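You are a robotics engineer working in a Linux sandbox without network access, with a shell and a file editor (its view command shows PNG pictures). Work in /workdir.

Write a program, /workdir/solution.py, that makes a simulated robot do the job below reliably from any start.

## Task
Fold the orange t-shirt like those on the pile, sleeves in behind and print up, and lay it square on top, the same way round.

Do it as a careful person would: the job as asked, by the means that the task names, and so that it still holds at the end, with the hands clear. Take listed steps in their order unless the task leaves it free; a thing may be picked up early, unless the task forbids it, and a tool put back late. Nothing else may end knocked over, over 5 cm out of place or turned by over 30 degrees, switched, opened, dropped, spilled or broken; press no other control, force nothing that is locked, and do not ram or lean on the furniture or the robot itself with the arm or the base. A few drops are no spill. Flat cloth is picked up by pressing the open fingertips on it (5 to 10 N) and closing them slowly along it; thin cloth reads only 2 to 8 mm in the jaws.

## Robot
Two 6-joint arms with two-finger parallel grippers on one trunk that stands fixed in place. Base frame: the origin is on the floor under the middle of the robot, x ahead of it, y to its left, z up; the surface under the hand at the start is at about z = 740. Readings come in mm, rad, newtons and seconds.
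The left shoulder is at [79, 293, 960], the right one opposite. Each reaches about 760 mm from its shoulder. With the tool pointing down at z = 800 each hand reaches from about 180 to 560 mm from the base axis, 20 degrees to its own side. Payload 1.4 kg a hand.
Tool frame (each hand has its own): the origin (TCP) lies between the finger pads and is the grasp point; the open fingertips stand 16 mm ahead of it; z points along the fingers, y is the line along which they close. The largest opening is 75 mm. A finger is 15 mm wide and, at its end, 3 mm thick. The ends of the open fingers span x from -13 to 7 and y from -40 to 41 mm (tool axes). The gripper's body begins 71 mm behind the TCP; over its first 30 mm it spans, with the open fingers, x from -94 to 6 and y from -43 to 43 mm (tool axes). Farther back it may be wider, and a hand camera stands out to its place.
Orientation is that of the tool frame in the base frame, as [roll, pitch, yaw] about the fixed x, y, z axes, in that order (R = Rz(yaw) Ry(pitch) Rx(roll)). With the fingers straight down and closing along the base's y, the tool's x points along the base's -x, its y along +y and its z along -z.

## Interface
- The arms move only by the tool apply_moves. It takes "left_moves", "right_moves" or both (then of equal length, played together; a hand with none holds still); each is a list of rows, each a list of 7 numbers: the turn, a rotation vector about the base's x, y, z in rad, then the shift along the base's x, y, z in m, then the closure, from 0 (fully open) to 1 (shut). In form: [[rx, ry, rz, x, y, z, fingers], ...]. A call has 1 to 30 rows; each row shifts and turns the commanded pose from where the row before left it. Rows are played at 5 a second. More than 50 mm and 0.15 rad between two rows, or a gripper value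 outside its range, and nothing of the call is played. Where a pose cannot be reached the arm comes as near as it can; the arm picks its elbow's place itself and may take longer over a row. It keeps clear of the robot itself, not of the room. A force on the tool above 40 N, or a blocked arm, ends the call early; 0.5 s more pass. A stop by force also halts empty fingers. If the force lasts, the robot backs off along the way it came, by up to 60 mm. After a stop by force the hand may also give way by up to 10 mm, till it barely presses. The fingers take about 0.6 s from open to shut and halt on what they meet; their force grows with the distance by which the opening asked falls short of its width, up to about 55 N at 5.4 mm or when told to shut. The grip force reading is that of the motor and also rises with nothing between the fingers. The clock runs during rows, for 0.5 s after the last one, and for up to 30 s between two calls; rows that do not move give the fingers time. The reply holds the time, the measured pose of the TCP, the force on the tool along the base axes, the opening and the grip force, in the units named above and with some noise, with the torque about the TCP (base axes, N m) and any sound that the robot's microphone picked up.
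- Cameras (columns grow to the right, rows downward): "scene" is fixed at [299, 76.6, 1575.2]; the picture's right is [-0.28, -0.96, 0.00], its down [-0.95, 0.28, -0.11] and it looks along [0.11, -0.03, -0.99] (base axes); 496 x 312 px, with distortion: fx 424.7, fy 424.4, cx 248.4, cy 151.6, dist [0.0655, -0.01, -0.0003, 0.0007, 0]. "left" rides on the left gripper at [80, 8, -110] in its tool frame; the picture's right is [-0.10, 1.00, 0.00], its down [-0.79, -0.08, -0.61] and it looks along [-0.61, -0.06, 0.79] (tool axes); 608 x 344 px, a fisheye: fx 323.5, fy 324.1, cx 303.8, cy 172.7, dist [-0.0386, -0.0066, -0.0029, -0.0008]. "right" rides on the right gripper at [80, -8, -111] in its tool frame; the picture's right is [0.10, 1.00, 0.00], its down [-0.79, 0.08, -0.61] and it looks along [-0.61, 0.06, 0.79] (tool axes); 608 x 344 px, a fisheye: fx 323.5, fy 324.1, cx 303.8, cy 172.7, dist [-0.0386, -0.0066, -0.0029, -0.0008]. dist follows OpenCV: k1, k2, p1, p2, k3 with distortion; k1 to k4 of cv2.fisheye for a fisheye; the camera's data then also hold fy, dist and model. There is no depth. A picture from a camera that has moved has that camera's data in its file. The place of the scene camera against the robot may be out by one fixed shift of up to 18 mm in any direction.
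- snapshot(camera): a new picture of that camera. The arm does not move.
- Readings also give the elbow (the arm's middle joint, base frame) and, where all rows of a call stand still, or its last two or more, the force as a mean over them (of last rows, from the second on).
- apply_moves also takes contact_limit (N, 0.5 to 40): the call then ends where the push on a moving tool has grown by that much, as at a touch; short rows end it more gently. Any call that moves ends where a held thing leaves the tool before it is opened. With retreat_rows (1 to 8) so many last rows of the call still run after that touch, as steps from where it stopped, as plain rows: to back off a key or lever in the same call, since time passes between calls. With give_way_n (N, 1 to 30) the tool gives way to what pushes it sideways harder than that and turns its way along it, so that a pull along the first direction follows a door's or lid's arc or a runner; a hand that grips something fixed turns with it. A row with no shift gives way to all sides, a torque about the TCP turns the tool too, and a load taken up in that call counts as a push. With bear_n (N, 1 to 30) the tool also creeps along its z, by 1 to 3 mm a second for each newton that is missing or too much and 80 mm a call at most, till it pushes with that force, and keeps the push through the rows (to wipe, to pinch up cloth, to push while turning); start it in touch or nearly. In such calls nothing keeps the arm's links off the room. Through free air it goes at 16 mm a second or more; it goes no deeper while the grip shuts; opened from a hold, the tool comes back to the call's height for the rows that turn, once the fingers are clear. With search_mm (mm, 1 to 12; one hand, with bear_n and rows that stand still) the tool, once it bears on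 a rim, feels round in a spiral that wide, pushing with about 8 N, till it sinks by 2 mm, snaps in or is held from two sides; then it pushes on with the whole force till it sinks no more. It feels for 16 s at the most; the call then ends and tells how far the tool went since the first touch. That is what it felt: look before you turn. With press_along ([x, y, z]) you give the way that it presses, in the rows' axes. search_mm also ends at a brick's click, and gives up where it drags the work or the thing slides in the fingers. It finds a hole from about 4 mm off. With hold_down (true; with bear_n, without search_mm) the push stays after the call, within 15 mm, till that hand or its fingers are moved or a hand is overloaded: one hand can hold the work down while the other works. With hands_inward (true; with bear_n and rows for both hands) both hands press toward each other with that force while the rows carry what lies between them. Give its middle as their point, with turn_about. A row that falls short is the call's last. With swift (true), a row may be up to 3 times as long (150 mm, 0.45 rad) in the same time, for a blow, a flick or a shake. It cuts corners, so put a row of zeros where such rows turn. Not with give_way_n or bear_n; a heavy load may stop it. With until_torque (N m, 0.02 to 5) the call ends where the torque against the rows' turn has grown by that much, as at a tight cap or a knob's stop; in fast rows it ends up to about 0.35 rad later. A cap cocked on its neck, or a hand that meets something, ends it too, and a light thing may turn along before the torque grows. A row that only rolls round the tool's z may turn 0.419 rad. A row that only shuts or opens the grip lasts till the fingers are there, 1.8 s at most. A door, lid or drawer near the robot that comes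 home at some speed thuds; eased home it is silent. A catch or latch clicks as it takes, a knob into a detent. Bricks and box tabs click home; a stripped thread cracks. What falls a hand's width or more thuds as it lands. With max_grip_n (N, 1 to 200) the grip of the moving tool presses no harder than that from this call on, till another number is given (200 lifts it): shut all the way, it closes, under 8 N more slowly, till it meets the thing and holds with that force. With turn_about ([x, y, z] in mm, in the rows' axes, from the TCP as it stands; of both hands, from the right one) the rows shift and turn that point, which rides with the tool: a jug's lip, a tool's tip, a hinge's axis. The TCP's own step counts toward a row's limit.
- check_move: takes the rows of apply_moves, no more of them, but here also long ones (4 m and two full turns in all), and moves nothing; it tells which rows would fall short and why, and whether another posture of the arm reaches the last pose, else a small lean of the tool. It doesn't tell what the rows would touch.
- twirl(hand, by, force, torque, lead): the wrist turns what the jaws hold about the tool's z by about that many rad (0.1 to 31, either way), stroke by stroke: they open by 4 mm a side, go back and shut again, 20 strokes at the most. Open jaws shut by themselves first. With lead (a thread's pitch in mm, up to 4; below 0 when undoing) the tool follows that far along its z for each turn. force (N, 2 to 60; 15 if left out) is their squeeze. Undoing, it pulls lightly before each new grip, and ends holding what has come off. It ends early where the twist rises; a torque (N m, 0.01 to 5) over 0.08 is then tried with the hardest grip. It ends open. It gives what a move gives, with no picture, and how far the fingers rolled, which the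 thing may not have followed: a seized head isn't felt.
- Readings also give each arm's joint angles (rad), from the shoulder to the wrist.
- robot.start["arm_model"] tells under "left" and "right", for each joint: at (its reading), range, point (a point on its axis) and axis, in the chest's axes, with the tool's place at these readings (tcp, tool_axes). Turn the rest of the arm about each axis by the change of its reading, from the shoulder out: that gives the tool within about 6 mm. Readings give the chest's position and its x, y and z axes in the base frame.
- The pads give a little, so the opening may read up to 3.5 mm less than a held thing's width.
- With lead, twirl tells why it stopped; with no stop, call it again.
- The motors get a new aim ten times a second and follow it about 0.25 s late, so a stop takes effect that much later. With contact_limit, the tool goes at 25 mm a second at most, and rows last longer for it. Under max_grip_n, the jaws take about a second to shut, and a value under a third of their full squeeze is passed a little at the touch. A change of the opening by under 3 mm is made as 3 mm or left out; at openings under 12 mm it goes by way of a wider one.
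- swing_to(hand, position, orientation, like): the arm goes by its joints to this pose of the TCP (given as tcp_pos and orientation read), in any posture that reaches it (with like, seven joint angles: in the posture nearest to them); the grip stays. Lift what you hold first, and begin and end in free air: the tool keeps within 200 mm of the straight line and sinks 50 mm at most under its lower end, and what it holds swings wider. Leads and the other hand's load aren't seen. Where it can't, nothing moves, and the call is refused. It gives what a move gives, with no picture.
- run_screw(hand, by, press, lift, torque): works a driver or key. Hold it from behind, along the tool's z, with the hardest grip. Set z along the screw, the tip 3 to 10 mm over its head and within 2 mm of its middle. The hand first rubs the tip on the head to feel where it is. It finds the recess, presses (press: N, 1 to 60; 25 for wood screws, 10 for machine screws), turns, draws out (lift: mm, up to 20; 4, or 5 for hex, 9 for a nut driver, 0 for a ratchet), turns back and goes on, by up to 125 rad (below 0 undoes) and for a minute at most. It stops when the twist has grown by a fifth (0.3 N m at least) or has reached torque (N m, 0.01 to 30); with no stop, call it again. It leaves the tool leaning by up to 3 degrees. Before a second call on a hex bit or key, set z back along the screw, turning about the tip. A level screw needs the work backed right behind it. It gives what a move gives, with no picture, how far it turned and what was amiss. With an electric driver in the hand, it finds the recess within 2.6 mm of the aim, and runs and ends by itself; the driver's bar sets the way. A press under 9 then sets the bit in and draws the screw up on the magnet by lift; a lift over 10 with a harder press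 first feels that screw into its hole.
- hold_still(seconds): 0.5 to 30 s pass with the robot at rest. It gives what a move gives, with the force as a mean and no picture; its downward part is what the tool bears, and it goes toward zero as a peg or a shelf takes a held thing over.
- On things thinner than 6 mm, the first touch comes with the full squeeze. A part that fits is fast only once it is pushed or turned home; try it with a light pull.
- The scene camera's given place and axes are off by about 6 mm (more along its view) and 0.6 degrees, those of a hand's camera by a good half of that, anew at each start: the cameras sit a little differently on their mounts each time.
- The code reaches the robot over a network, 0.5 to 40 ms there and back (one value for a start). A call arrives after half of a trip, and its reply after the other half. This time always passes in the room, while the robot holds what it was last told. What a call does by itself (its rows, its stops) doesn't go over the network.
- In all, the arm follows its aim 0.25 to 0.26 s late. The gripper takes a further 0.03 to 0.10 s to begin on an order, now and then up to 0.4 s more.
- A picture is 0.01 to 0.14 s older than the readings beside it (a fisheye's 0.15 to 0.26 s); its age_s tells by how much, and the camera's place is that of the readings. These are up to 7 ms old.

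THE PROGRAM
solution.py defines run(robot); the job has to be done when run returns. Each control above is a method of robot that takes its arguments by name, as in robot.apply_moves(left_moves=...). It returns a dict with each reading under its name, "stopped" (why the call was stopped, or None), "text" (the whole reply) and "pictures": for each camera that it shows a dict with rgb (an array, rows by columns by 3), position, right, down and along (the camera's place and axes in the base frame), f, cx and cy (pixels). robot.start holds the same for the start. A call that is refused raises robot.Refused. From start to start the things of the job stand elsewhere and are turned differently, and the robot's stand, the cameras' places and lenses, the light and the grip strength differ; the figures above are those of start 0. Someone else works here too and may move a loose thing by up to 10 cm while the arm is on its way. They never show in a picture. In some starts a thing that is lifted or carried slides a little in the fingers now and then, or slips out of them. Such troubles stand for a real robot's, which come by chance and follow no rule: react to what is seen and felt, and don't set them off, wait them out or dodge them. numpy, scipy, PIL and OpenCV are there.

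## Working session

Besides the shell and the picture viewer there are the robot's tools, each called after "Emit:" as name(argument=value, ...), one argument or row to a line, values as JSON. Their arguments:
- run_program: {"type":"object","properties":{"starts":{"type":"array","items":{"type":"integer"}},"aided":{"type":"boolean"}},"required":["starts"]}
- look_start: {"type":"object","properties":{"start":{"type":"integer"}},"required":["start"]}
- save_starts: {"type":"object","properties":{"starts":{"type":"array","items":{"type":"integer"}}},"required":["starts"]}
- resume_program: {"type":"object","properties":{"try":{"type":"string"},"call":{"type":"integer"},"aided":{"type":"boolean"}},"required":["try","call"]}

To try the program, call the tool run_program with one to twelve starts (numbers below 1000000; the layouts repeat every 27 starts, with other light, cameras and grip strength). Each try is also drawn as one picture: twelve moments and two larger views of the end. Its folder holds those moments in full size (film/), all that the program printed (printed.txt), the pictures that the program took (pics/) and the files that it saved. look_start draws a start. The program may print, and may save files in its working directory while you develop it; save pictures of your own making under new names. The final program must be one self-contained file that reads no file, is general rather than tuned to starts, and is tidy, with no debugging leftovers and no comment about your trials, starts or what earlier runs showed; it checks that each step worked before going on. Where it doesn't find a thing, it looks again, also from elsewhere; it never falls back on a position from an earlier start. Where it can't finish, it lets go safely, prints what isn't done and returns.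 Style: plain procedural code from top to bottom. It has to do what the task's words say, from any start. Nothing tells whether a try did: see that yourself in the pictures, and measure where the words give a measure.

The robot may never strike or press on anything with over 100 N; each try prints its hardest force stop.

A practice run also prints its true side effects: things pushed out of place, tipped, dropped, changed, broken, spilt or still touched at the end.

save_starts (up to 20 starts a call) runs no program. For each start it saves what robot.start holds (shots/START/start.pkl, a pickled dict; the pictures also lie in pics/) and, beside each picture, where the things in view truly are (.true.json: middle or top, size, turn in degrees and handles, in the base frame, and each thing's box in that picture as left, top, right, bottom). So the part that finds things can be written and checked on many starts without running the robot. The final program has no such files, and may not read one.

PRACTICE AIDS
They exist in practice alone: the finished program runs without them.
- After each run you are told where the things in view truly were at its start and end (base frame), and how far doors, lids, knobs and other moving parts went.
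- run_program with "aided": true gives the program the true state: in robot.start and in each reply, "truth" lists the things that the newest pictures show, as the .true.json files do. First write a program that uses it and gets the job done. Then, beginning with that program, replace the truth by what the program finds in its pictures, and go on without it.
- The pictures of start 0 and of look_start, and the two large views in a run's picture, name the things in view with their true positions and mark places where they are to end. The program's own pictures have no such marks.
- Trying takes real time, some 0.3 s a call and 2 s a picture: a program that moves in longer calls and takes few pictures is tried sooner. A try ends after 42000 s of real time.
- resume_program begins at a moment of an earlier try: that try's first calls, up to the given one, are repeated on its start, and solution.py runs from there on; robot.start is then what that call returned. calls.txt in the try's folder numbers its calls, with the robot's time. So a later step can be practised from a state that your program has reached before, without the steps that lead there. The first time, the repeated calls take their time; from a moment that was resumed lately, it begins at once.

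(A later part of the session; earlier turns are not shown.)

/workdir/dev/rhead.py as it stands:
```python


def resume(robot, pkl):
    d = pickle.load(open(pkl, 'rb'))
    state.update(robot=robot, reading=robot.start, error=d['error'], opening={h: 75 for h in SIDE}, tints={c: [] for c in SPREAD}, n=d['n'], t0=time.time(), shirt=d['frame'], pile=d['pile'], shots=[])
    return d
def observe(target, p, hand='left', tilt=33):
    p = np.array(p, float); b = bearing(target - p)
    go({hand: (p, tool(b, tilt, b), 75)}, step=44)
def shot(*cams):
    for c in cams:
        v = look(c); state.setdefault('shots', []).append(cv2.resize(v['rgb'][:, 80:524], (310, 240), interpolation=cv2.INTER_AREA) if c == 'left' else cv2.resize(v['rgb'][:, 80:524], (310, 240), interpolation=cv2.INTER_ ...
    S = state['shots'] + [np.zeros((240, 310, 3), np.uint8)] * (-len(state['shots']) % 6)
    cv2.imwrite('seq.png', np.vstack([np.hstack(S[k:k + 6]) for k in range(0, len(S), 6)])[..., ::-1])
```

```bash
cd /workdir/dev; wc -l core.py grasp.py main.py devtail.py rhead.py devhead.py; cat mk.sh; cat core.py
```

```text
  481 core.py
  131 grasp.py
  310 main.py
   18 devtail.py
   14 rhead.py
   28 devhead.py
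  982 total
cd /workdir/dev; cat devhead.py "$@" > ../solution.py; python3 -m py_compile ../solution.py
import cv2
import numpy as np
from scipy import ndimage
from scipy.interpolate import BPoly
from scipy.optimize import least_squares
from scipy.spatial.transform import Rotation

SIDE = {'left': 1, 'right': -1}
HAND = {1: 'left', -1: 'right'}
UP = np.array([0., 0., 1.])
TIP = np.array([-3., 0., 16.])      # middle of the fingertips in the tool frame
TABLE = 740.
PILE_TOP = TABLE + 42
LENGTH, WIDTH = 229., 189.          # of a folded shirt
FLOWER = 83.                        # from a folded shirt's fold edge to the middle of its flower
SIDE_FOLD = 99.                     # from the shirt's middle to the line about which a side is turned in
HEM_FOLD = 396.                     # how far along the shirt its hem is carried
CREEP = 11.                         # how far pressed fingertips slip away from their arm's base as they close
HAND_GAP = 116.                     # between the hands when both hold the fold edge
TOLERANCE = 25.
TABLE_TINT = np.array([-.24, 0, .16])   # logarithm of the table's red, green and blue over its green

# Heights of the foot and of the top of the cloth's edge.
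FLAT, STRIP, PACKET, PILE = TABLE + np.array([(3, 3), (5, 12), (7, 23), (8, 32)])

# Outlines of an open and of a folded shirt, as (along toward the collar, across from the middle).
HALF_SHIRT = np.array([(0, 167), (257, 167), (247, 205), (341, 257), (397, 167), (439, 72), (453, 55), (439, 22)], float)
HALF_FOLDED = np.array([(3, 45), (14, 82), (50, 88), (207, 91), (224, 48), (214, 14)], float)
SHIRT, FOLDED = (np.vstack([half * [1, -1], half[::-1]]) for half in (HALF_SHIRT, HALF_FOLDED))

# Expected size of the errors: camera shift and turn, then for an arm its six joint offsets and its shift.
SPREAD = {'scene': np.array([12, 12, 15, .6, .6, .6]),
          'left': np.array([2, 2, 2, .5, .4, .4, .6, .5, .8, 3, 2, 3, 20, 6, 6])}
SPREAD['right'] = SPREAD['left']

state = {}


class Trouble(Exception):
    """A step cannot be finished."""


# ---------------------------------------------------------------- geometry

def turn(axis, degrees):
    return cv2.Rodrigues(np.radians(degrees) * np.asarray(axis, float))[0]


def heading(degrees):
    return np.array([np.cos(np.radians(degrees)), np.sin(np.radians(degrees)), 0.])


def bearing(vector):
    return np.degrees(np.arctan2(vector[1], vector[0]))


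def lean(axes, tilt, toward):
    """Tilt a tool so that its fingers point toward the given bearing."""
    return turn(heading(toward - 90), tilt) @ axes


def tool(yaw=0., tilt=0., toward=0.):
    """Tool axes with the fingers down and the camera on the side opposite to yaw."""
    return lean(turn(UP, yaw) @ np.diag([-1., 1., -1.]), tilt, toward)


def place(frame, along, across, z=TABLE):
    """The point with these coordinates in a frame (x, y, yaw) on the table."""
    return np.array([frame[0], frame[1], z]) + along * heading(frame[2]) + across * heading(frame[2] + 90)


def within(frame, points):
    """The (along, across) coordinates of points in a frame."""
    return (np.asarray(points)[..., :2] - frame[:2]) @ turn(UP, frame[2])[:2, :2]


def box(length, width):
    return np.array([(0, -.5), (1, -.5), (1, .5), (0, .5)]) * [length, width]


def wrapped(degrees):
    return (degrees + 180) % 360 - 180


# ---------------------------------------------------------------- the arms

def arm_base(hand):
    return np.array([60., 300. * SIDE[hand], 960.])


def along_arm(hand, point):
    return heading(bearing(point - arm_base(hand)))


def joints(hand, tip, axes):
    """A point on each joint's axis, and the axes, for a tool pose as the motors read it."""
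    wrist = tip - axes @ (TIP + [44, 0, 166.3])
    base = arm_base(hand)
    out = heading(bearing(wrist - base))
    across = np.cross(UP, out)
    link = axes[:, 2] - across * (axes[:, 2] @ across)
    link /= np.linalg.norm(link)
    shoulder, forearm_end = base + 20 * out, wrist - 74 * link
    span = np.linalg.norm(forearm_end - shoulder)
    line = (forearm_end - shoulder) / span
    part = (264 ** 2 - 252.2 ** 2 + span ** 2) / (2 * span)
    elbow = shoulder + part * line + np.sqrt(max(264 ** 2 - part ** 2, 0)) * np.cross(line, across)
    return (np.array([base, shoulder, elbow, forearm_end, wrist, wrist]),
            np.array([UP, across, across, across, np.cross(link, across), axes[:, 2]]))


def arm_error(posture, error):
    """The turn and shift that take what the motors read to where it truly is."""
    rotation, shift = np.eye(3), error[12:15]
    for point, axis, offset in zip(*posture, error[6:12]):
        step = turn(axis, offset)
        rotation, shift = rotation @ step, shift + rotation @ (point - step @ point)
    return rotation, shift


def read_pose(hand):
    axes = Rotation.from_euler('xyz', state['reading'][hand + '_orientation']).as_matrix()
    return np.array(state['reading'][hand + '_tcp_pos']) + axes @ TIP, axes


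def pose(hand):
    """Where the fingertips truly are."""
    tip, axes = read_pose(hand)
    rotation, shift = arm_error(joints(hand, tip, axes), state['error'][hand])
    return rotation @ tip + shift, rotation @ axes


def as_read(hand, tip, axes):
    """What the motors must read for the fingertips to be truly at this pose."""
    read = tip, axes
    for _ in range(2):
        rotation, shift = arm_error(joints(hand, *read), state['error'][hand])
        read = rotation.T @ (tip - shift), rotation.T @ axes
    return read


def in_reach(hand, tip, axes):
    points, _ = joints(hand, *as_read(hand, tip, axes))
    wrist_bend = (points[3] - points[2]) @ (points[4] - points[3]) / (252.2 * 74)
    return np.linalg.norm(points[3] - points[1]) < 494 and wrist_bend > -.14


def within_roll(hand, tip, axes, limit=111):
    """The tool's axes, rolled back as far as the range of the wrist's last joint demands."""
    for _ in range(3):
        middle = joints(hand, *as_read(hand, tip, axes))[1][4]
        roll = bearing(-middle @ axes)
        axes = axes @ turn(UP, roll - np.clip(roll, -limit, limit))
    return axes


def reaching(hand, tip, axes, toward=None):
    """The pose with the tool leaned just far enough to be in reach: first toward a bearing, then along the arm."""
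    outward = bearing(tip - arm_base(hand))
    for tilt in range(80):
        first = 0 if toward is None else min(tilt, 32)
        leaned = within_roll(hand, tip, lean(lean(axes, first, toward or 0), tilt - first, outward))
        if in_reach(hand, tip, leaned):
            return tip, leaned
    return tip, lean(axes, 60, outward)


def free_yaw(hand, tip, yaw, limit=103):
    """The nearest yaw that the wrist's last joint allows at a place."""
    arm = bearing(tip - arm_base(hand))
    return arm + np.clip(yaw - arm, -limit, limit)


def move(ways, step=40., rows=1, **options):
    """Take each hand through its list of (tip, axes, opening); None keeps a value."""
    at = {hand: (*pose(hand), state['opening'][hand]) for hand in ways}
    paths = {hand: [(*read_pose(hand), None)] for hand in ways}
    for goals in zip(*ways.values()):
        ends = {hand: tuple(old if new is None else new for old, new in zip(at[hand], goal))
                for hand, goal in zip(ways, goals)}
        turns = {hand: Rotation.from_matrix(ends[hand][1] @ at[hand][1].T).as_rotvec() for hand in ways}
        count = int(np.ceil(max([rows] + [np.linalg.norm(ends[hand][0] - at[hand][0]) / step for hand in ways]
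                                + [np.linalg.norm(t) / .125 for t in turns.values()])))
        for hand, (tip, axes, opening) in at.items():
            for k in np.arange(1, count + 1) / count:
                read = as_read(hand, tip + k * (ends[hand][0] - tip), cv2.Rodrigues(k * turns[hand])[0] @ axes)
                paths[hand].append((*read, opening + k * (ends[hand][2] - opening)))
        at = ends
    moves = {hand: [np.r_[Rotation.from_matrix(b[1] @ a[1].T).as_rotvec(),
                          (b[0] - b[1] @ TIP - a[0] + a[1] @ TIP) / 1000, np.clip(1 - b[2] / 75, 0, 1)].tolist()
                    for a, b in zip(path, path[1:])] for hand, path in paths.items()}
    for first in range(0, max(map(len, moves.values())), 30):
        part = {hand: rows_of[first:first + 30] for hand, rows_of in moves.items()}
        state['reading'] = state['robot'].apply_moves(**{hand + '_moves': r for hand, r in part.items()}, **options)
        trace(at, part)  #DEV
        for hand, rows_of in part.items():
            state['opening'][hand] = 75 * (1 - rows_of[-1][6])
        if state['reading']['stopped'] and 'bear_n' not in options:
            raise Trouble(f"a move was stopped ({state['reading']['stopped']})")


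def go(goals, **options):
    move({hand: [goal] for hand, goal in goals.items()}, **options)


def rest():
    state['reading'] = state['robot'].hold_still(seconds=.5)
    state['n'] += 1  #DEV


def park(hands=tuple(SIDE)):
    """Lift the hands and take them to their own sides, out of the scene camera's view."""
    ways = {}
    for hand in hands:
        tip, axes = pose(hand)
        above = np.array([max(tip[0], 280), tip[1], max(tip[2], 870)])
        ways[hand] = [(*reaching(hand, above, axes), None),
                      (np.array([280., 440. * SIDE[hand], 930.]), tool(20 * SIDE[hand]), 75)]
    move(ways, step=44)


def let_go():
    """Open the fingers where they are and take the hands away."""
    for _ in range(3):
        try:
            go({hand: (None, None, max(state['opening'][hand], 30)) for hand in SIDE}, rows=3)
            return park()
        except Trouble as trouble:
            print('While letting go:', trouble)


# ---------------------------------------------------------------- seeing

def balanced(camera, rgb):
    """The picture without its camera's colour cast, judged by the table, which is the bluest thing in view."""
    pixels = cv2.blur(rgb, (5, 5))[::4, ::4].reshape(-1, 3) + 4.
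    brightness = pixels.sum(1)
    tints = np.log(pixels / pixels[:, 1:2])[brightness >= min(150, np.median(brightness))]
    blueness = tints[:, 2] - tints[:, 0]
    state['tints'][camera].append(np.median(tints[blueness >= np.percentile(blueness, 85)], 0))
    return np.clip(rgb * np.exp(TABLE_TINT - np.median(state['tints'][camera], 0)), 0, 255).astype(np.uint8)


def colours(rgb):
    """The smoothed picture and its masks of orange cloth and of blue table."""
    image = cv2.GaussianBlur(rgb.astype(np.float32), (0, 0), .7) + 4
    red, green, blue = image.transpose(2, 0, 1)
    return image, (red > 1.3 * green) & (red > 1.6 * blue) & (red > 45), (blue > 1.2 * red) & (blue > 30)


def cloth_edges(rgb):
    """Pixels where cloth meets table, to a fraction of a pixel, and the directions out of the cloth."""
    image, cloth, table = colours(rgb)
    cloth = cv2.morphologyEx(cloth.astype(np.uint8), cv2.MORPH_OPEN, np.ones((3, 3), np.uint8))
    contours = cv2.findContours(cloth, cv2.RETR_EXTERNAL, cv2.CHAIN_APPROX_NONE)[0]
    pixels = np.vstack([c[::3, 0] for c in contours if len(c) > 40] + [np.zeros((0, 2), int)])
    slope = np.gradient(cv2.GaussianBlur(cloth.astype(np.float32), (0, 0), 2))
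    outward = -np.stack(slope[::-1], -1)[pixels[:, 1], pixels[:, 0]]
    outward /= np.linalg.norm(outward, axis=1, keepdims=True) + 1e-9
    steps = np.arange(-4, 5.1, .5)
    probes = (pixels[:, None] + steps[:, None] * outward[:, None]).transpose(2, 0, 1)[::-1]
    on_cloth, on_table, redness = (ndimage.map_coordinates(layer.astype(np.float32), probes, order=1)
                                   for layer in (cloth, table, image[..., 0] - image[..., 2]))
    clean = (on_cloth[:, :3].min(1) > .5) & (on_table[:, -3:].min(1) > .5)
    inside, outside = redness[:, :3].mean(1, keepdims=True), redness[:, -3:].mean(1, keepdims=True)
    depth = np.clip((redness - outside) / np.maximum(inside - outside, 1), 0, 1).sum(1, keepdims=True)
    return (pixels + (steps[0] - .25 + depth / 2) * outward)[clean], outward[clean]


def rays(picture, pixels):
    """The directions of pixels in the camera's own axes."""
    if not len(pixels):
        return np.zeros((0, 3))
    matrix = np.array([[picture['f'], 0, picture['cx']], [0, picture['fy'], picture['cy']], [0, 0, 1.]])
    undistort = cv2.fisheye.undistortPoints if picture['model'] == 'fisheye' else cv2.undistortPoints
    flat = undistort(np.asarray(pixels, float).reshape(-1, 1, 2), matrix, np.array(picture['dist'], float))
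    return np.c_[flat[:, 0], np.ones(len(flat))]


def look(camera):
    """Take a picture and note its cloth edges and the arm's posture."""
    reply = state['robot'].snapshot(camera=camera)
    state['n'] += 1; state['truth'] = reply.get('truth')  #DEV
    view = dict(reply['pictures'][camera], camera=camera)
    view['rgb'] = balanced(camera, view['rgb'])
    view['axes'] = np.array([view['right'], view['down'], view['along']]).T
    pixels, outward = cloth_edges(view['rgb'])
    view['edge'], view['next'] = rays(view, pixels), rays(view, pixels + outward[:, ::-1] * [-1, 1])
    if camera in SIDE:
        view['posture'] = joints(camera, *read_pose(camera))
    return view


def camera_pose(view, errors=None):
    error = (errors or state['error'])[view['camera']]
    position, axes = view['position'] + view['axes'] @ error[:3], view['axes'] @ turn(error[3:6], 1)
    if view['camera'] in SIDE:
        rotation, shift = arm_error(view['posture'], error)
        position, axes = rotation @ position + shift, rotation @ axes
    return position, axes


def on_level(camera, directions, z):
    """Where a camera's rays meet the level plane at height z."""
    position, axes = camera
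    directions = directions @ axes.T
    return position[:2] + directions[:, :2] * (z - position[2]) / np.minimum(directions[:, 2:], -.05)


def edge_heights(view, levels):
    """The height of each edge point: an edge that faces the camera shows its foot, any other its top."""
    camera = camera_pose(view)
    points, beside = (on_level(camera, view[name], levels[0]) for name in ('edge', 'next'))
    tangent, sight = beside - points, points - camera[0][:2]
    return np.where(tangent[:, :1] * sight[:, 1:] > tangent[:, 1:] * sight[:, :1], levels[1], levels[0])


def edge_points(view, frame, levels):
    """A view's cloth edges and their outward normals in a frame, and how far each point can be trusted."""
    camera, z = camera_pose(view), edge_heights(view, levels)
    points, beside = (within(frame, on_level(camera, view[name], z)) for name in ('edge', 'next'))
    normals = (beside - points)[:, ::-1] * [-1, 1] / (np.linalg.norm(beside - points, axis=1, keepdims=True) + 1e-9)
    distance = np.hypot(np.linalg.norm(points - within(frame, camera[0]), axis=1), camera[0][2] - z[:, 0])
    trust = np.full(len(points), .7) if view['camera'] == 'scene' else (distance < 520) * 250 / np.maximum(distance, 200)
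    return points, normals, trust


def seen_edges(views, frame, levels):
    """The trusted edge points of several views in a frame, and their normals."""
    points, normals, trust = map(np.concatenate, zip(*(edge_points(view, frame, levels) for view in views)))
    return points[trust > 0], normals[trust > 0]


def edge_offset(views, point, outward, levels, window=30):
    """How far beyond a point, along the bearing outward, the cloth's edge is seen; None where there is none."""
    points, normals = seen_edges(views, np.r_[point[:2], outward], levels)
    near = (abs(points[:, 0]) < 35) & (abs(points[:, 1]) < window) & (normals[:, 0] > .75)
    if near.sum() < 4:
        return None
    points, normals = points[near], normals[near]
    return np.median(points[:, 0] + points[:, 1] * np.median(normals[:, 1] / normals[:, 0]))


def top_view(view, corner, shape, cell, z):
    """The picture redrawn as seen from straight above: rows along x, columns along y, black where unseen."""
    position, axes = camera_pose(view)
    grid = np.stack([*(np.indices(shape) * cell + np.reshape(corner, (2, 1, 1))), np.full(shape, z)], -1)
    local = ((grid - position) @ axes).reshape(-1, 1, 3)
    ahead = local[..., 2] > .45 * np.linalg.norm(local, axis=2)
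    matrix = np.array([[view['f'], 0, view['cx']], [0, view['fy'], view['cy']], [0, 0, 1.]])
    project = cv2.fisheye.projectPoints if view['model'] == 'fisheye' else cv2.projectPoints
    pixels = project(local, np.zeros(3), np.zeros(3), matrix, np.array(view['dist'], float))[0]
    pixels = np.where(ahead[..., None], pixels, -9).reshape(*shape, 2).astype(np.float32)
    return cv2.remap(view['rgb'], pixels, None, cv2.INTER_LINEAR)


def match_outline(views, outline, guess, levels, reach=140, spin=32):
    """The frame near a guess in which an outline covers most cloth and least table."""
    middle, cell = (outline.min(0) + outline.max(0)) / 2, 5.
    radius = int(np.linalg.norm(outline - middle, axis=1).max() / cell) + 7
    size = radius + int(reach / cell)
    corner = place(guess, *middle)[:2] - size * cell
    votes = np.zeros((2 * size + 1,) * 2, np.float32)
    for view in views:
        _, cloth, table = colours(top_view(view, corner, votes.shape, cell, np.mean(levels)))
        votes += cloth.astype(np.float32) - table
    best_score, best = 0, None
    for yaw in guess[2] + np.arange(-spin, spin + 1, 4):
        polygon = np.round((outline - middle) @ turn(UP, -yaw)[:2, :2] / cell + radius).astype(np.int32)
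        mask = cv2.fillPoly(np.zeros((2 * radius + 1,) * 2, np.uint8), [polygon[:, ::-1]], 1)
        rim = cv2.dilate(mask, np.ones((11, 11), np.uint8)) - mask
        scores = cv2.matchTemplate(np.sign(votes), mask.astype(np.float32) - rim, cv2.TM_CCORR)
        _, score, _, (column, row) = cv2.minMaxLoc(scores)
        if score > max(best_score, .3 * mask.sum()):
            best_score, best = score, np.r_[corner + (np.array([row, column]) + radius) * cell, yaw]
    if best is None:
        raise Trouble('the shirt was not found')
    return np.r_[place(best, *-middle)[:2], best[2]]


def nearest_sides(points, normals, outline):
    """For each edge point the nearest side of an outline that faces its way: distance, a point on it, its normal."""
    sides = np.roll(outline, -1, 0) - outline
    facing = np.c_[sides[:, 1], -sides[:, 0]] / np.linalg.norm(sides, axis=1, keepdims=True)
    offsets = points[:, None] - outline
    share = np.clip((offsets * sides).sum(2) / (sides * sides).sum(1), 0, 1)
    gaps = np.linalg.norm(offsets - share[..., None] * sides, axis=2) + 1000 * (normals @ facing.T < .8)
    nearest = gaps.argmin(1)
    return gaps.min(1), outline[nearest], facing[nearest]


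def fit_outline(views, outline, frame, levels, calibrate=(), gates=(25, 12, 8)):
    """Refine an outline's frame, and the errors of the named cameras, on the edges seen.

    Also gives the share of the edge points near the outline that lie on it."""
    cuts = np.cumsum([3] + [len(SPREAD[name]) for name in calibrate])
    for gate in np.repeat(gates, 2):
        pairs, all_gaps = [], []
        for view in views:
            points, normals, trust = edge_points(view, frame, levels)
            gaps, anchors, facing = nearest_sides(points, normals, outline)
            weight = trust * (gaps < gate) / np.hypot(1, 4 * gaps / gate)
            pairs.append((view, edge_heights(view, levels), anchors, facing, weight))
            all_gaps.append(gaps[trust > 0])

        def misfit(x):
            errors = dict(state['error'], **dict(zip(calibrate, np.split(x, cuts)[1:])))
            terms = [5 * errors[name] / SPREAD[name] for name in calibrate] + [.02 * (x[:3] - frame)]
            for view, z, anchors, facing, weight in pairs:
                points = within(x[:3], on_level(camera_pose(view, errors), view['edge'], z))
                terms.append(weight * ((points - anchors) * facing).sum(1))
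            return np.concatenate(terms)

        x = least_squares(misfit, np.concatenate([frame] + [state['error'][name] for name in calibrate]), max_nfev=4).x
        frame = x[:3]
        state['error'].update(zip(calibrate, np.split(x, cuts)[1:]))
    gaps = np.concatenate(all_gaps)
    return frame, (gaps < 6).sum() / max((gaps < 40).sum(), 40)


def measure(views, frame, length, width, levels):
    """The frame, length and width of the folded cloth near a frame."""
    frame = match_outline(views, box(length, width), frame, levels)
    for gates in ((50, 35), (25,)):
        frame = fit_outline(views, box(length, width), frame, levels, gates=gates)[0]
        middles = (length, 0), (length / 2, width / 2), (0, 0), (length / 2, -width / 2)
        far, left, near, right = (edge_offset(views, place(frame, *middle), frame[2] + 90 * k, levels, 70) or 0
                                  for k, middle in enumerate(middles))
        frame = np.r_[place(frame, -near, (left - right) / 2)[:2], frame[2]]
        length, width = length + far + near, width + left + right
    log('MEASURE', frame, round(length), round(width))  #DEV
    return frame, length, width


def find_print(view, near, reach=150):
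    """The frame of the folded shirt that lies print up near a point, from its flower and lettering; or None."""
    corner, cell = near[:2] - 400, 2.5
    image, cloth, table = colours(top_view(view, corner, (320, 320), cell, near[2]))
    if not cloth.any():
        return None
    light = ~cloth & ~table & (image[..., 1] > 1.25 * np.median(image[cloth][:, 1]))
    holes, count = ndimage.label(ndimage.binary_fill_holes(cloth) & ~cloth)
    flowers = [corner + cell * np.argwhere(holes == k).mean(0) for k in range(1, count + 1)
               if 2500 < light[holes == k].sum() * cell ** 2 < 9000]
    distances = [np.linalg.norm(flower - near[:2]) for flower in flowers]
    if min(distances, default=np.inf) > reach:
        return None
    flower = flowers[np.argmin(distances)]
    letters = corner + cell * np.argwhere(light & ndimage.binary_dilation(cloth, iterations=3)) - flower
    letters = letters[abs(np.linalg.norm(letters, axis=1) - 82) < 24]
    yaw = bearing(-letters.mean(0)) if len(letters) > 30 else 0.
    return np.r_[flower - FLOWER * heading(yaw)[:2], yaw]


def look_at(hand, target, yaw, distance=400.):
    """Look down at a point with a hand's camera, from as near the given yaw as the arm allows."""
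    toward = bearing(target - arm_base(hand))
    for swerve, tilt in ((swerve, tilt) for swerve in range(0, 130, 12) for tilt in range(0, 55, 3)):
        axes = lean(tool(free_yaw(hand, target, yaw + SIDE[hand] * swerve)), tilt, toward)
        tip = target + axes @ (np.array([-83, 0, 126.]) - distance * np.array([-.51, 0, .86]))
        if in_reach(hand, tip, axes) and tip[0] > 240:
            break
    go({hand: (tip, axes, 75)}, step=44)
    rest()
    return look(hand)


def look_over(frame, along):
    """Views of a place on the shirt, by the nearer hand's camera and, with the hand away, by the scene camera."""
    target = place(frame, along, 0)
    hand = 'left' if target[1] > -40 else 'right'
    view = look_at(hand, target, frame[2] - 90 * SIDE[hand])
    park([hand])
    return [view, look('scene')]


def check_unmoved(before):
    """Make sure that the cloth lies where an earlier picture of the scene camera shows it."""
    (_, cloth, table), (_, cloth_now, table_now) = colours(before['rgb']), colours(look('scene')['rgb'])
    if min(ndimage.binary_erosion(change).sum() for change in (cloth & table_now, table & cloth_now)) > 40:
        raise Trouble('the cloth has been moved')
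```

```bash
cd /workdir/dev; cat grasp.py
```

```text
# ---------------------------------------------------------------- handling cloth

def holds(hand):
    return state['opening'][hand] < 1 and state['reading'][hand + '_opening'] > .8


def scoop(grasps, levels, inset, scene, opening=45.):
    """Take cloth by an edge or a corner, given as hand: (point, the edges' outward bearings, tool axes).

    The inner finger pins the cloth while the outer one slides in from the bare table and stands the edge up.
    Gives the points on the edge as they were last seen, and where the fingertips closed."""
    points = {hand: point for hand, (point, _, _) in grasps.items()}
    outward = {hand: heading(np.mean(edges)) for hand, (_, edges, _) in grasps.items()}
    hands, tools = list(grasps), {}
    for hand, (point, edges, axes) in grasps.items():
        along_edge = np.cross(UP, outward[hand])
        along_edge *= np.sign(along_edge @ (point - arm_base(hand)))
        for tip in (point - outward[hand] * inset, point + outward[hand] * (opening / 2 - inset) + UP * 20):
            axes = reaching(hand, tip, axes, bearing(along_edge))[1]
        tools[hand] = axes

    def above(height):
        return {hand: (points[hand] + outward[hand] * (opening / 2 - inset) + UP * height, tools[hand], opening)
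                for hand in hands}

    thickness = (levels[1] - levels[0]) / 2
    go({hand: (*reaching(hand, tip, axes), opening) for hand, (tip, axes, _) in above(85 + thickness).items()}, step=44)
    for repeat in range(3):
        go(above(50 + thickness))
        go(above(34 + thickness))
        if not repeat:
            check_unmoved(scene)
        for hand in hands:
            view = look(hand)
            for edge in grasps[hand][1]:
                log('   offset', hand, edge_offset([view], points[hand], edge, levels))  #DEV
                points[hand] = points[hand] + heading(edge) * (edge_offset([view], points[hand], edge, levels) or 0)
        go(above(12))
        press = dict(bear_n=6, press_along=[0, 0, -1], rows=5)
        go({hand: (None, None, None) for hand in hands}, **press)
        go({hand: (pose(hand)[0] - outward[hand] * (opening / 2 + 5) - CREEP * along_arm(hand, points[hand]), None, 0)
            for hand in hands}, **press)
        for hand in hands: look(hand); log('   held', hand, round((points[hand] - pose(hand)[0]) @ outward[hand]), state['reading'][hand + '_opening'])  #DEV
        hands = [hand for hand in hands if not holds(hand)]
        if not hands:
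            tips = {hand: pose(hand)[0] for hand in grasps}
            go({hand: (tip + UP * 26, None, 0) for hand, tip in tips.items()})
            return points, tips
        go({hand: (pose(hand)[0] + UP * 40, None, 20) for hand in hands})
        inset += 4
    raise Trouble('the cloth could not be picked up')


def arc(start, end, top, count=12):
    """Points from start to end that climb to the height top and come down gently, so that cloth lies out flat."""
    shares = np.linspace(0, 1, count + 1)[1:]
    span = np.linalg.norm((end - start)[:2])
    points = start + shares[:, None] * (end - start)
    points[:, 2] = np.minimum(top, np.minimum(start[2] + span * shares, end[2] + .6 * span * (1 - shares)))
    return points


def carry(ways, toward=None, opening=0, rows=1):
    """Take each hand through its list of (tip, axes), leaned as its reach demands; shut fingers must keep their hold."""
    move({hand: [(*reaching(hand, tip, axes, toward), opening) for tip, axes in way] for hand, way in ways.items()},
         step=44, rows=rows)
    if not opening and not all(map(holds, ways)):
        raise Trouble('the cloth slipped out of the fingers')


def lay_down(ways, onward, sweep, toward=None):
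    """Carry cloth to the end of its way and open the fingers as they slide on, which strokes the held edge flat."""
    for part in (slice(-2), slice(-2, None)):
        carry({hand: way[part] for hand, way in ways.items()}, toward)
    for hand in ways: look(hand)  #DEV
    for steps in ([14 * onward, sweep * onward], [(sweep - 5) * onward + 75 * UP]):
        carry({hand: [(way[-1][0] + step, way[-1][1]) for step in steps] for hand, way in ways.items()}, toward, 28, 2)


def slide(hand, start, end, yaws=(None, None)):
    """Press the open fingertips on something flat at one point and slide it to another, turning it from yaw to yaw."""
    def bearing_down(point, yaw):
        return reaching(hand, point, tool(bearing(point - arm_base(hand)) if yaw is None else yaw))

    for height in 70, 6:
        go({hand: (*bearing_down(start + UP * height, yaws[0]), 75)}, step=44)
    press = dict(bear_n=4, press_along=[0, 0, -1])
    go({hand: (None, None, None)}, rows=6, **press)
    shift, lag = (end - start) * [1, 1, 0], np.zeros(3)
    start = pose(hand)[0]
    for shares in np.array_split(np.linspace(0, 1, 10)[1:], [4, 8]):
        level = start * [1, 1, 0] + UP * pose(hand)[0][2]
        way = [(*bearing_down(level + k * shift, yaws[0] and yaws[0] + k * (yaws[1] - yaws[0])), None) for k in shares]
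        move({hand: way}, step=15, **press)
        lag += (way[-1][0] - pose(hand)[0]) * [1, 1, 0]
    go({hand: (pose(hand)[0] - lag + UP * 12, None, None)}, rows=2)
    go({hand: (pose(hand)[0] + UP * 90, None, None)})


def shove(hand, frames, side):
    """Push the pile by one of its sides through a list of frames, with both open fingertips low on its bottom shirt.

    Goes as far as the wrist can follow, and gives the frame reached."""
    travel = np.linalg.norm(np.diff(frames[:, :2], axis=0), axis=1).sum()
    bend = np.radians(frames[-1, 2] - frames[0, 2]) / max(travel, 150)
    along = LENGTH / 2 - 5 - side * np.clip(9000 * bend, -25, 25)
    ways = []
    for face, tilt in (180, 6), (0, 40):
        way = []
        for frame in frames:
            toward = frame[2] - 90 * side
            tip, axes = place(frame, along, side * (WIDTH / 2 + 7), TABLE + 10), tool(toward + face, tilt, toward)
            if not np.allclose(within_roll(hand, tip, axes), axes):
                break
            way.append((*reaching(hand, tip, axes), 75))
        ways.append(way)
    way = max(ways, key=len)
    if len(way) < 2:
        raise Trouble('the side of the pile is out of reach')
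    first, last = (side * heading(frame[2] + 90) for frame in (frames[0], frames[len(way) - 1]))
    for height in 120, 30, 0:
        go({hand: (*reaching(hand, way[0][0] + 32 * first + UP * height, way[0][1]), 75)}, step=44)
    for part in np.array_split(np.arange(len(way)), 1 + len(way) // 4):
        move({hand: [way[k] for k in part]}, step=15)
    go({hand: way[-1]})
    shot('left', hand)  #DEV
    for height in 0, 120:
        go({hand: (*reaching(hand, way[-1][0] + 28 * last + UP * height, way[-1][1]), 75)})
    return frames[len(way) - 1]
```

```bash
cd /workdir/dev; cat main.py
```

```text
# ---------------------------------------------------------------- finding the shirt and the pile

HEM_SIDE, ONWARD = 92, 10


def survey():
    """Find the open shirt and, from its outline in several views, the errors of the arms and cameras."""
    state['error'] = {name: np.zeros(len(spread)) for name, spread in SPREAD.items()}
    views = [look(hand) for hand in SIDE]
    park()
    views.append(look('scene'))
    shirt = match_outline(views, SHIRT, np.array([260., 0, 0]), FLAT, reach=400, spin=180)
    shirt = fit_outline(views[-1:], SHIRT, shirt, FLAT, ['scene'], (30, 15, 8))[0]
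    log('coarse', shirt)  #DEV
    for along, across, z, yaw in (60, 210, 900, 15), (230, 180, 890, -80), (300, 280, 815, 0), (50, 190, 815, 75):
        goals = {}
        for hand, side in SIDE.items():
            tip = place(shirt, along, side * across, z)
            tip[0] = max(tip[0], 290)
            goals[hand] = (*reaching(hand, tip, tool(free_yaw(hand, tip, shirt[2] + side * yaw, 100))), 75)
        go(goals, step=44)
        rest()
        views += [look(hand) for hand in SIDE]
    state['shirt'], share = fit_outline(views, SHIRT, shirt, FLAT, list(SPREAD), (60, 30, 15, 8))
    log('survey', state['shirt'], share, state['error'])  #DEV
    park()
    if share < .8:
        raise Trouble('the views of the shirt do not agree')


def find_pile():
    """Find the pile's top shirt; its frame has the origin in the middle of the fold edge."""
    stations = [place(state['pile'], 100, 0, PILE_TOP)] if 'pile' in state else []
    stations += [np.array([x, y * side, PILE_TOP]) for x, y in ((400, 430), (300, 380), (300, 560), (540, 450))
                 for side in (-1, 1)]
    extra = 20 * state.get('laid', 0)
    for station in stations:
        hand = HAND[np.sign(station[1])]
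        pile, fits = find_print(look_at(hand, station, 0), station + UP * extra, 240), []
        while pile is not None and len(fits) < 3:
            middle = place(pile, 100, 0, PILE_TOP + extra)
            view = look_at(hand, middle, pile[2])
            pile = find_print(view, middle)
            if pile is not None:
                pile, share = fit_outline([view], FOLDED, pile, PILE + [0, extra])
                log('pile', pile, share)  #DEV
                fits.append((share, pile))
                if share > .9 or extra:
                    break
        park([hand])
        share, pile = max(fits, key=lambda fit: fit[0], default=(0, None))
        if share > .5 - extra / 60:
            state['pile'] = pile
            return
    raise Trouble('the pile was not found')


# ---------------------------------------------------------------- folding

def sticking_out(view, shirt, side):
    """The (along, across) of the edge points on one side of the shirt that lie well beyond its fold line."""
    points = seen_edges([view], shirt, STRIP)[0] * [1, side]
    limit = np.interp(points[:, 0], [-20, 0, 220, 247, 341, 453, 473], [0, 185, 185, 225, 280, 100, 0])
    return points[(points[:, 1] > SIDE_FOLD + 35) & (points[:, 1] < limit)]


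def find_shirt():
    """Look for the shirt near its last place, whichever of its sides are folded in. Gives the scene camera's view."""
    scene, done = look('scene'), state['folded']
    outline = np.clip(SHIRT, [0, -WIDTH / 2 if -1 in done else -np.inf], [np.inf, WIDTH / 2 if 1 in done else np.inf])
    state['shirt'] = fit_outline([scene], SHIRT, match_outline([scene], outline, state['shirt'], FLAT), FLAT)[0]
    log('refit', state['shirt'])  #DEV
    return scene


def turn_in(side, along, across, line, scene, rise=65, onward=0):
    """Take the shirt's side edge at a place and lay it over the back, folding about a line along the shirt."""
    hand, shirt = HAND[side], state['shirt']
    point, inward = place(shirt, along, side * across), shirt[2] - 90 * side
    upright = tool(shirt[2], np.interp(point[0], [220, 300], [24, 0]), shirt[2] + 180)
    start = scoop({hand: (point, [inward + 180], lean(upright, 5, inward))}, FLAT, 20, scene)[1][hand]
    along, across = within(shirt, start)
    end = place(shirt, along + onward, 2 * side * line - across, start[2] + 24 + 5 * len(state['folded']))
    way = [(tip, upright) for tip in arc(start + UP * 24, end, start[2] + rise)]
    lay_down({hand: way}, heading(inward), 45, shirt[2])
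    park([hand])


def fold_side(side):
    """Turn one side of the shirt in over the back: first its corner of the hem, then its sleeve."""
    if ('flap', side) not in state:
        turn_in(side, 25, 167, HEM_SIDE, find_shirt(), 55, ONWARD)
        state['flap', side] = 324, 248
        scene = look('scene')
        plan_picture('corner%d' % (len(state['folded']) + 1), [scene]); log(truth())  #DEV
    else:
        scene = find_shirt()
    shirt, done = state['shirt'], state['folded']
    try:
        turn_in(side, *state['flap', side], SIDE_FOLD, scene)
    except Trouble as trouble:
        print('While folding a side:', trouble)
        let_go()
    scene = look('scene')
    plan_picture('step%d' % (len(done) + 1), [scene]); log(truth())  #DEV
    points = sticking_out(scene, shirt, side)
    if len(points) > 10:
        along = np.clip(points[points[:, 1].argmax(), 0], 30, 324)
        state['flap', side] = along, points[np.argsort(abs(points[:, 0] - along))[:6], 1].max()
        raise Trouble('a side of the shirt still sticks out')
    done.append(side)


def fold_half():
    """Take the hem by both corners, draw the shirt within reach and lay the hem up to the collar."""
    views = look_over(state['shirt'], 220)
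    plan_picture('strip', views)  #DEV
    strip, length, width = measure(views, state['shirt'], 440, WIDTH, STRIP)
    state['shirt'] = strip
    keep('sides', frame=strip)  #DEV
    if length < 380:
        raise Trouble('the shirt does not lie flat')
    grasps = {}
    for hand, side in SIDE.items():
        corner, edges = place(strip, 0, side * width / 2), [strip[2] + 180 * side, strip[2] + 90 * side]
        for edge, other in edges, edges[::-1]:
            corner = corner + heading(edge) * (edge_offset(views, corner - 28 * heading(other), edge, STRIP) or 0)
        yaw = free_yaw(hand, corner, strip[2] + 45 * side)
        grasps[hand] = corner, edges, lean(tool(yaw, 6, yaw - 90 * side), 24, yaw + 180)
    corners, tips = scoop(grasps, STRIP, 28, views[-1])

    forward = heading(strip[2])
    hem = within(strip, list(corners.values()))[:, 0].mean()
    (left_along, left_across), (right_along, right_across) = within(strip, [tips['left'], tips['right']])
    pull = max(0, (min(tip[0] for tip in tips.values()) - 235) / forward[0])
    reach = 2 * hem + HEM_FOLD - (left_along + right_along) / 2 - pull
    log('hem', hem, left_along, left_across, right_along, right_across, 'pull', pull)  #DEV
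    starts, ways = {}, {}
    for hand, side in SIDE.items():
        start, axes = starts[hand] = tips[hand] - pull * forward + UP * 14, pose(hand)[1]
        end = place(strip, reach, side * (left_across - right_across) / 2, tips[hand][2] + 34)
        last = tool(free_yaw(hand, end, strip[2] + 80 * side), 22, strip[2] - 90 * side)
        spin = Rotation.from_matrix(last @ axes.T).as_rotvec()
        path = arc(start, end, tips[hand][2] + 130, 14)
        ways[hand] = [(tip, cv2.Rodrigues(spin * (k + 1) / len(path))[0] @ axes) for k, tip in enumerate(path)]
    carry({hand: [start] for hand, start in starts.items()})
    state['shirt'] = np.r_[place(strip, hem - pull, 0)[:2], strip[2]]
    try:
        lay_down(ways, forward, 38)
    except Trouble:
        back = {hand: [(tip, axes) for tip in arc(pose(hand)[0], start, start[2] + 90)]
                for hand, (start, axes) in starts.items() if holds(hand)}
        if back:
            lay_down(back, -forward, 20)
        raise
    park()
    state['shirt'] = np.r_[place(state['shirt'], 215, 0)[:2], strip[2]]


# ---------------------------------------------------------------- laying the shirt on the pile

def find_packet():
    """Measure the folded shirt. Gives its length and the scene camera's view of it."""
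    views = look_over(state['shirt'], LENGTH / 2)
    plan_picture('packet' if abs(wrapped(state['shirt'][2])) < 90 else 'turned', views, corner=place(state['shirt'], 115, 0)[:2] - 200, shape=(400, 400), z=752); log(truth())  #DEV
    packet, length, width = measure(views, state['shirt'], LENGTH, WIDTH, PACKET)
    keep('half' if abs(wrapped(packet[2])) < 90 else 'turned', frame=packet, pile=state['pile'], home=state.get('home'), length=length, width=width)  #DEV
    if abs(length - LENGTH) > 2 * TOLERANCE or abs(width - WIDTH) > 2 * TOLERANCE:
        raise Trouble('the folded shirt is not the right size')
    state['shirt'] = packet
    return length, views[-1]


def turn_round():
    """Slide the packet away from the pile's side of the table and turn it till its fold edge is the far one."""
    side = -int(np.sign(state['pile'][1]))
    hand, spot = HAND[side], np.array([350., 130. * side, PACKET[1]])
    for _ in range(5):
        length = find_packet()[0]
        packet = state['shirt']
        middle = place(packet, length / 2, 0, PACKET[1])
        shift, spin = spot - middle, wrapped(180 - packet[2])
        if np.linalg.norm(shift) > 45:
            lead = 45 * shift / np.linalg.norm(shift)
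            slide(hand, middle + lead, spot + lead)
            state['shirt'] = packet + shift
        elif abs(spin) > 16:
            arm, stroke = bearing(spot - arm_base(hand)), spin * 1.08
            slide(hand, middle, spot, (arm - stroke / 2, arm + stroke / 2))
            state['shirt'] = np.r_[spot[:2] + [length / 2, 0], 180]
        else:
            return
    raise Trouble('the folded shirt could not be turned round')


def push_pile(goal, tolerance):
    """Push the pile sideways along a gentle curve till its middle and yaw are those of the goal."""
    hand = HAND[np.sign(state['home'][1])]
    for _ in range(4):
        pile = state['pile']
        (along, across), yaw = within(goal, place(pile, LENGTH / 2, 0)), wrapped(pile[2] - goal[2])
        log('PILE error', round(along), round(across), round(yaw, 1))  #DEV
        if abs(across) < tolerance:
            return
        slope = -np.tan(np.radians(np.clip(yaw, -50, 50))) * across
        beyond = along - slope / 2 - np.clip(along - slope / 2, -across ** 2 / 2000, across ** 2 / 2000)
        curve = BPoly(np.array([along, along - slope / 3, beyond, beyond])[:, None], [0, 1])
        frames = []
        for share in np.linspace(0, 1, 3 + int(abs(across) / 25)):
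            yaw = goal[2] + np.degrees(np.arctan(curve(share, 1) / across))
            middle = place(goal, curve(share), (1 - share) * across)
            frames.append(np.r_[(middle - LENGTH / 2 * heading(yaw))[:2], yaw])
        state['pile'] = shove(hand, np.array(frames), np.sign(across))
        find_pile()
    raise Trouble('the pile does not slide as it should')


def fetch_pile():
    """Push the pile in along an arc till it lies beside the packet, where both hands reach over it."""
    if 'home' not in state:
        find_pile()
        state['home'] = np.r_[place(state['pile'], LENGTH / 2, 0)[:2], state['pile'][2]]
    home, side, goals = state['home'], np.sign(state['home'][1]), []
    for yaw in -side * np.arange(-15, 36, 2):
        y = side * (LENGTH / 2 * abs(heading(yaw)[1]) + WIDTH / 2 * heading(yaw)[0] + 15)
        x = home[0] - (y - home[1]) * np.tan(np.radians(yaw + home[2]) / 2)
        sharpness = np.radians(abs(yaw - home[2])) / max(abs(y - home[1]), 50)
        goals.append((abs(x - 400) + 2e4 * sharpness + .7 * side * yaw, x, y, yaw))
    log('fetch', home, np.array(min(goals)))  #DEV
    push_pile(np.array(min(goals)[1:]), 25)


def lay_on_pile():
    """Lift the packet by its fold edge with both hands till it hangs, and lay it out on the pile with the print up."""
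    length, scene = find_packet()
    packet, pile = state['shirt'], state['pile']

    def facing(side, direction):
        return tool(direction - 90 * side, 33, direction - 90 * side)

    away = wrapped(packet[2] + 180)
    grasps = {hand: (place(packet, 0, -side * HAND_GAP / 2), [away], lean(facing(side, away), 11, packet[2]))
              for hand, side in SIDE.items()}
    tips = scoop(grasps, PACKET, 22, scene, 40)[1]
    gap = max(HAND_GAP, np.linalg.norm(tips['left'] - tips['right'])) + 4

    def both_hands(path, directions):
        return {hand: [(point + side * gap / 2 * heading(direction + 90), facing(side, direction))
                       for point, direction in zip(path, directions)] for hand, side in SIDE.items()}

    start = (tips['left'] + tips['right']) / 2 + UP * 26
    top = place(pile, LENGTH + 20, 0, PILE_TOP + length + 10)
    lifted = place(packet, length / 2, 0, top[2])
    end = place(pile, 35, 0, PILE_TOP + 30)
    carry(both_hands(np.linspace(start, lifted, 9)[1:], [away] * 8)); shot('left', 'right')
    carry(both_hands(np.linspace(lifted, top, 13)[1:], np.linspace(away, pile[2], 13)[1:])); shot('right')
    way = both_hands(np.linspace(top, end, 13)[1:], [pile[2]] * 12)
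    for part in slice(0, 3), slice(3, 7): carry({hand: w[part] for hand, w in way.items()}); shot('right')  #DEV
    way = {hand: w[7:] for hand, w in way.items()}  #DEV
    lay_down(way, -heading(pile[2]), 35)
    park()
    final(pile, 'laid')  #DEV


def return_pile():
    """Push the pile back to where it stood."""
    state['laid'] = True
    push_pile(state['home'], 12)
    final(state['pile'])  #DEV


def check_pile():
    """Make sure that the shirt on top shows its print in the middle and keeps to the pile's edges."""
    pile = state['pile']
    middle = place(pile, 100, 0, PILE_TOP + 20)
    view = look_at(HAND[np.sign(pile[1])], middle, pile[2])
    park()
    top = find_print(view, middle)
    log('CHECK print', None if top is None else (within(pile, place(top, FLOWER, 0)) - [FLOWER, 0], wrapped(top[2] - pile[2])))  #DEV
    if top is None or abs(wrapped(top[2] - pile[2])) > 30:
        raise Trouble('its print does not show the right way round')
    if abs(within(pile, place(top, FLOWER, 0)) - [FLOWER, 0]).max() > TOLERANCE:
        raise Trouble('it does not lie square on the pile')


def run(robot):
    state.update(robot=robot, reading=robot.start, folded=[], tints={camera: [] for camera in SPREAD},
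                 opening={hand: robot.start[hand + '_opening'] for hand in SIDE})
    variants(robot)  #DEV
    steps = [('finding the shirt', survey), ('finding the pile', find_pile),
             ('folding in the right side', lambda: fold_side(-1)), ('folding in the left side', lambda: fold_side(1)),
             ('folding the shirt in half', fold_half), ('turning the shirt round', turn_round),
             ('drawing the pile near', fetch_pile), ('laying the shirt on the pile', lay_on_pile),
             ('putting the pile back', return_pile), ('leaving the shirt square on the pile', check_pile)]
    for number, (name, step) in enumerate(steps):
        for _ in range(3):
            try:
                log('STEP', name)  #DEV
                step()
                break
            except (Trouble, robot.Refused) as trouble:
                print(f'Trouble in {name}: {trouble}')
                log('TROUBLE', trouble)  #DEV
                let_go()
        else:
            print('Not done:', ', '.join(name for name, _ in steps[number:]))
            return
    print('The shirt lies folded on the pile.')
```

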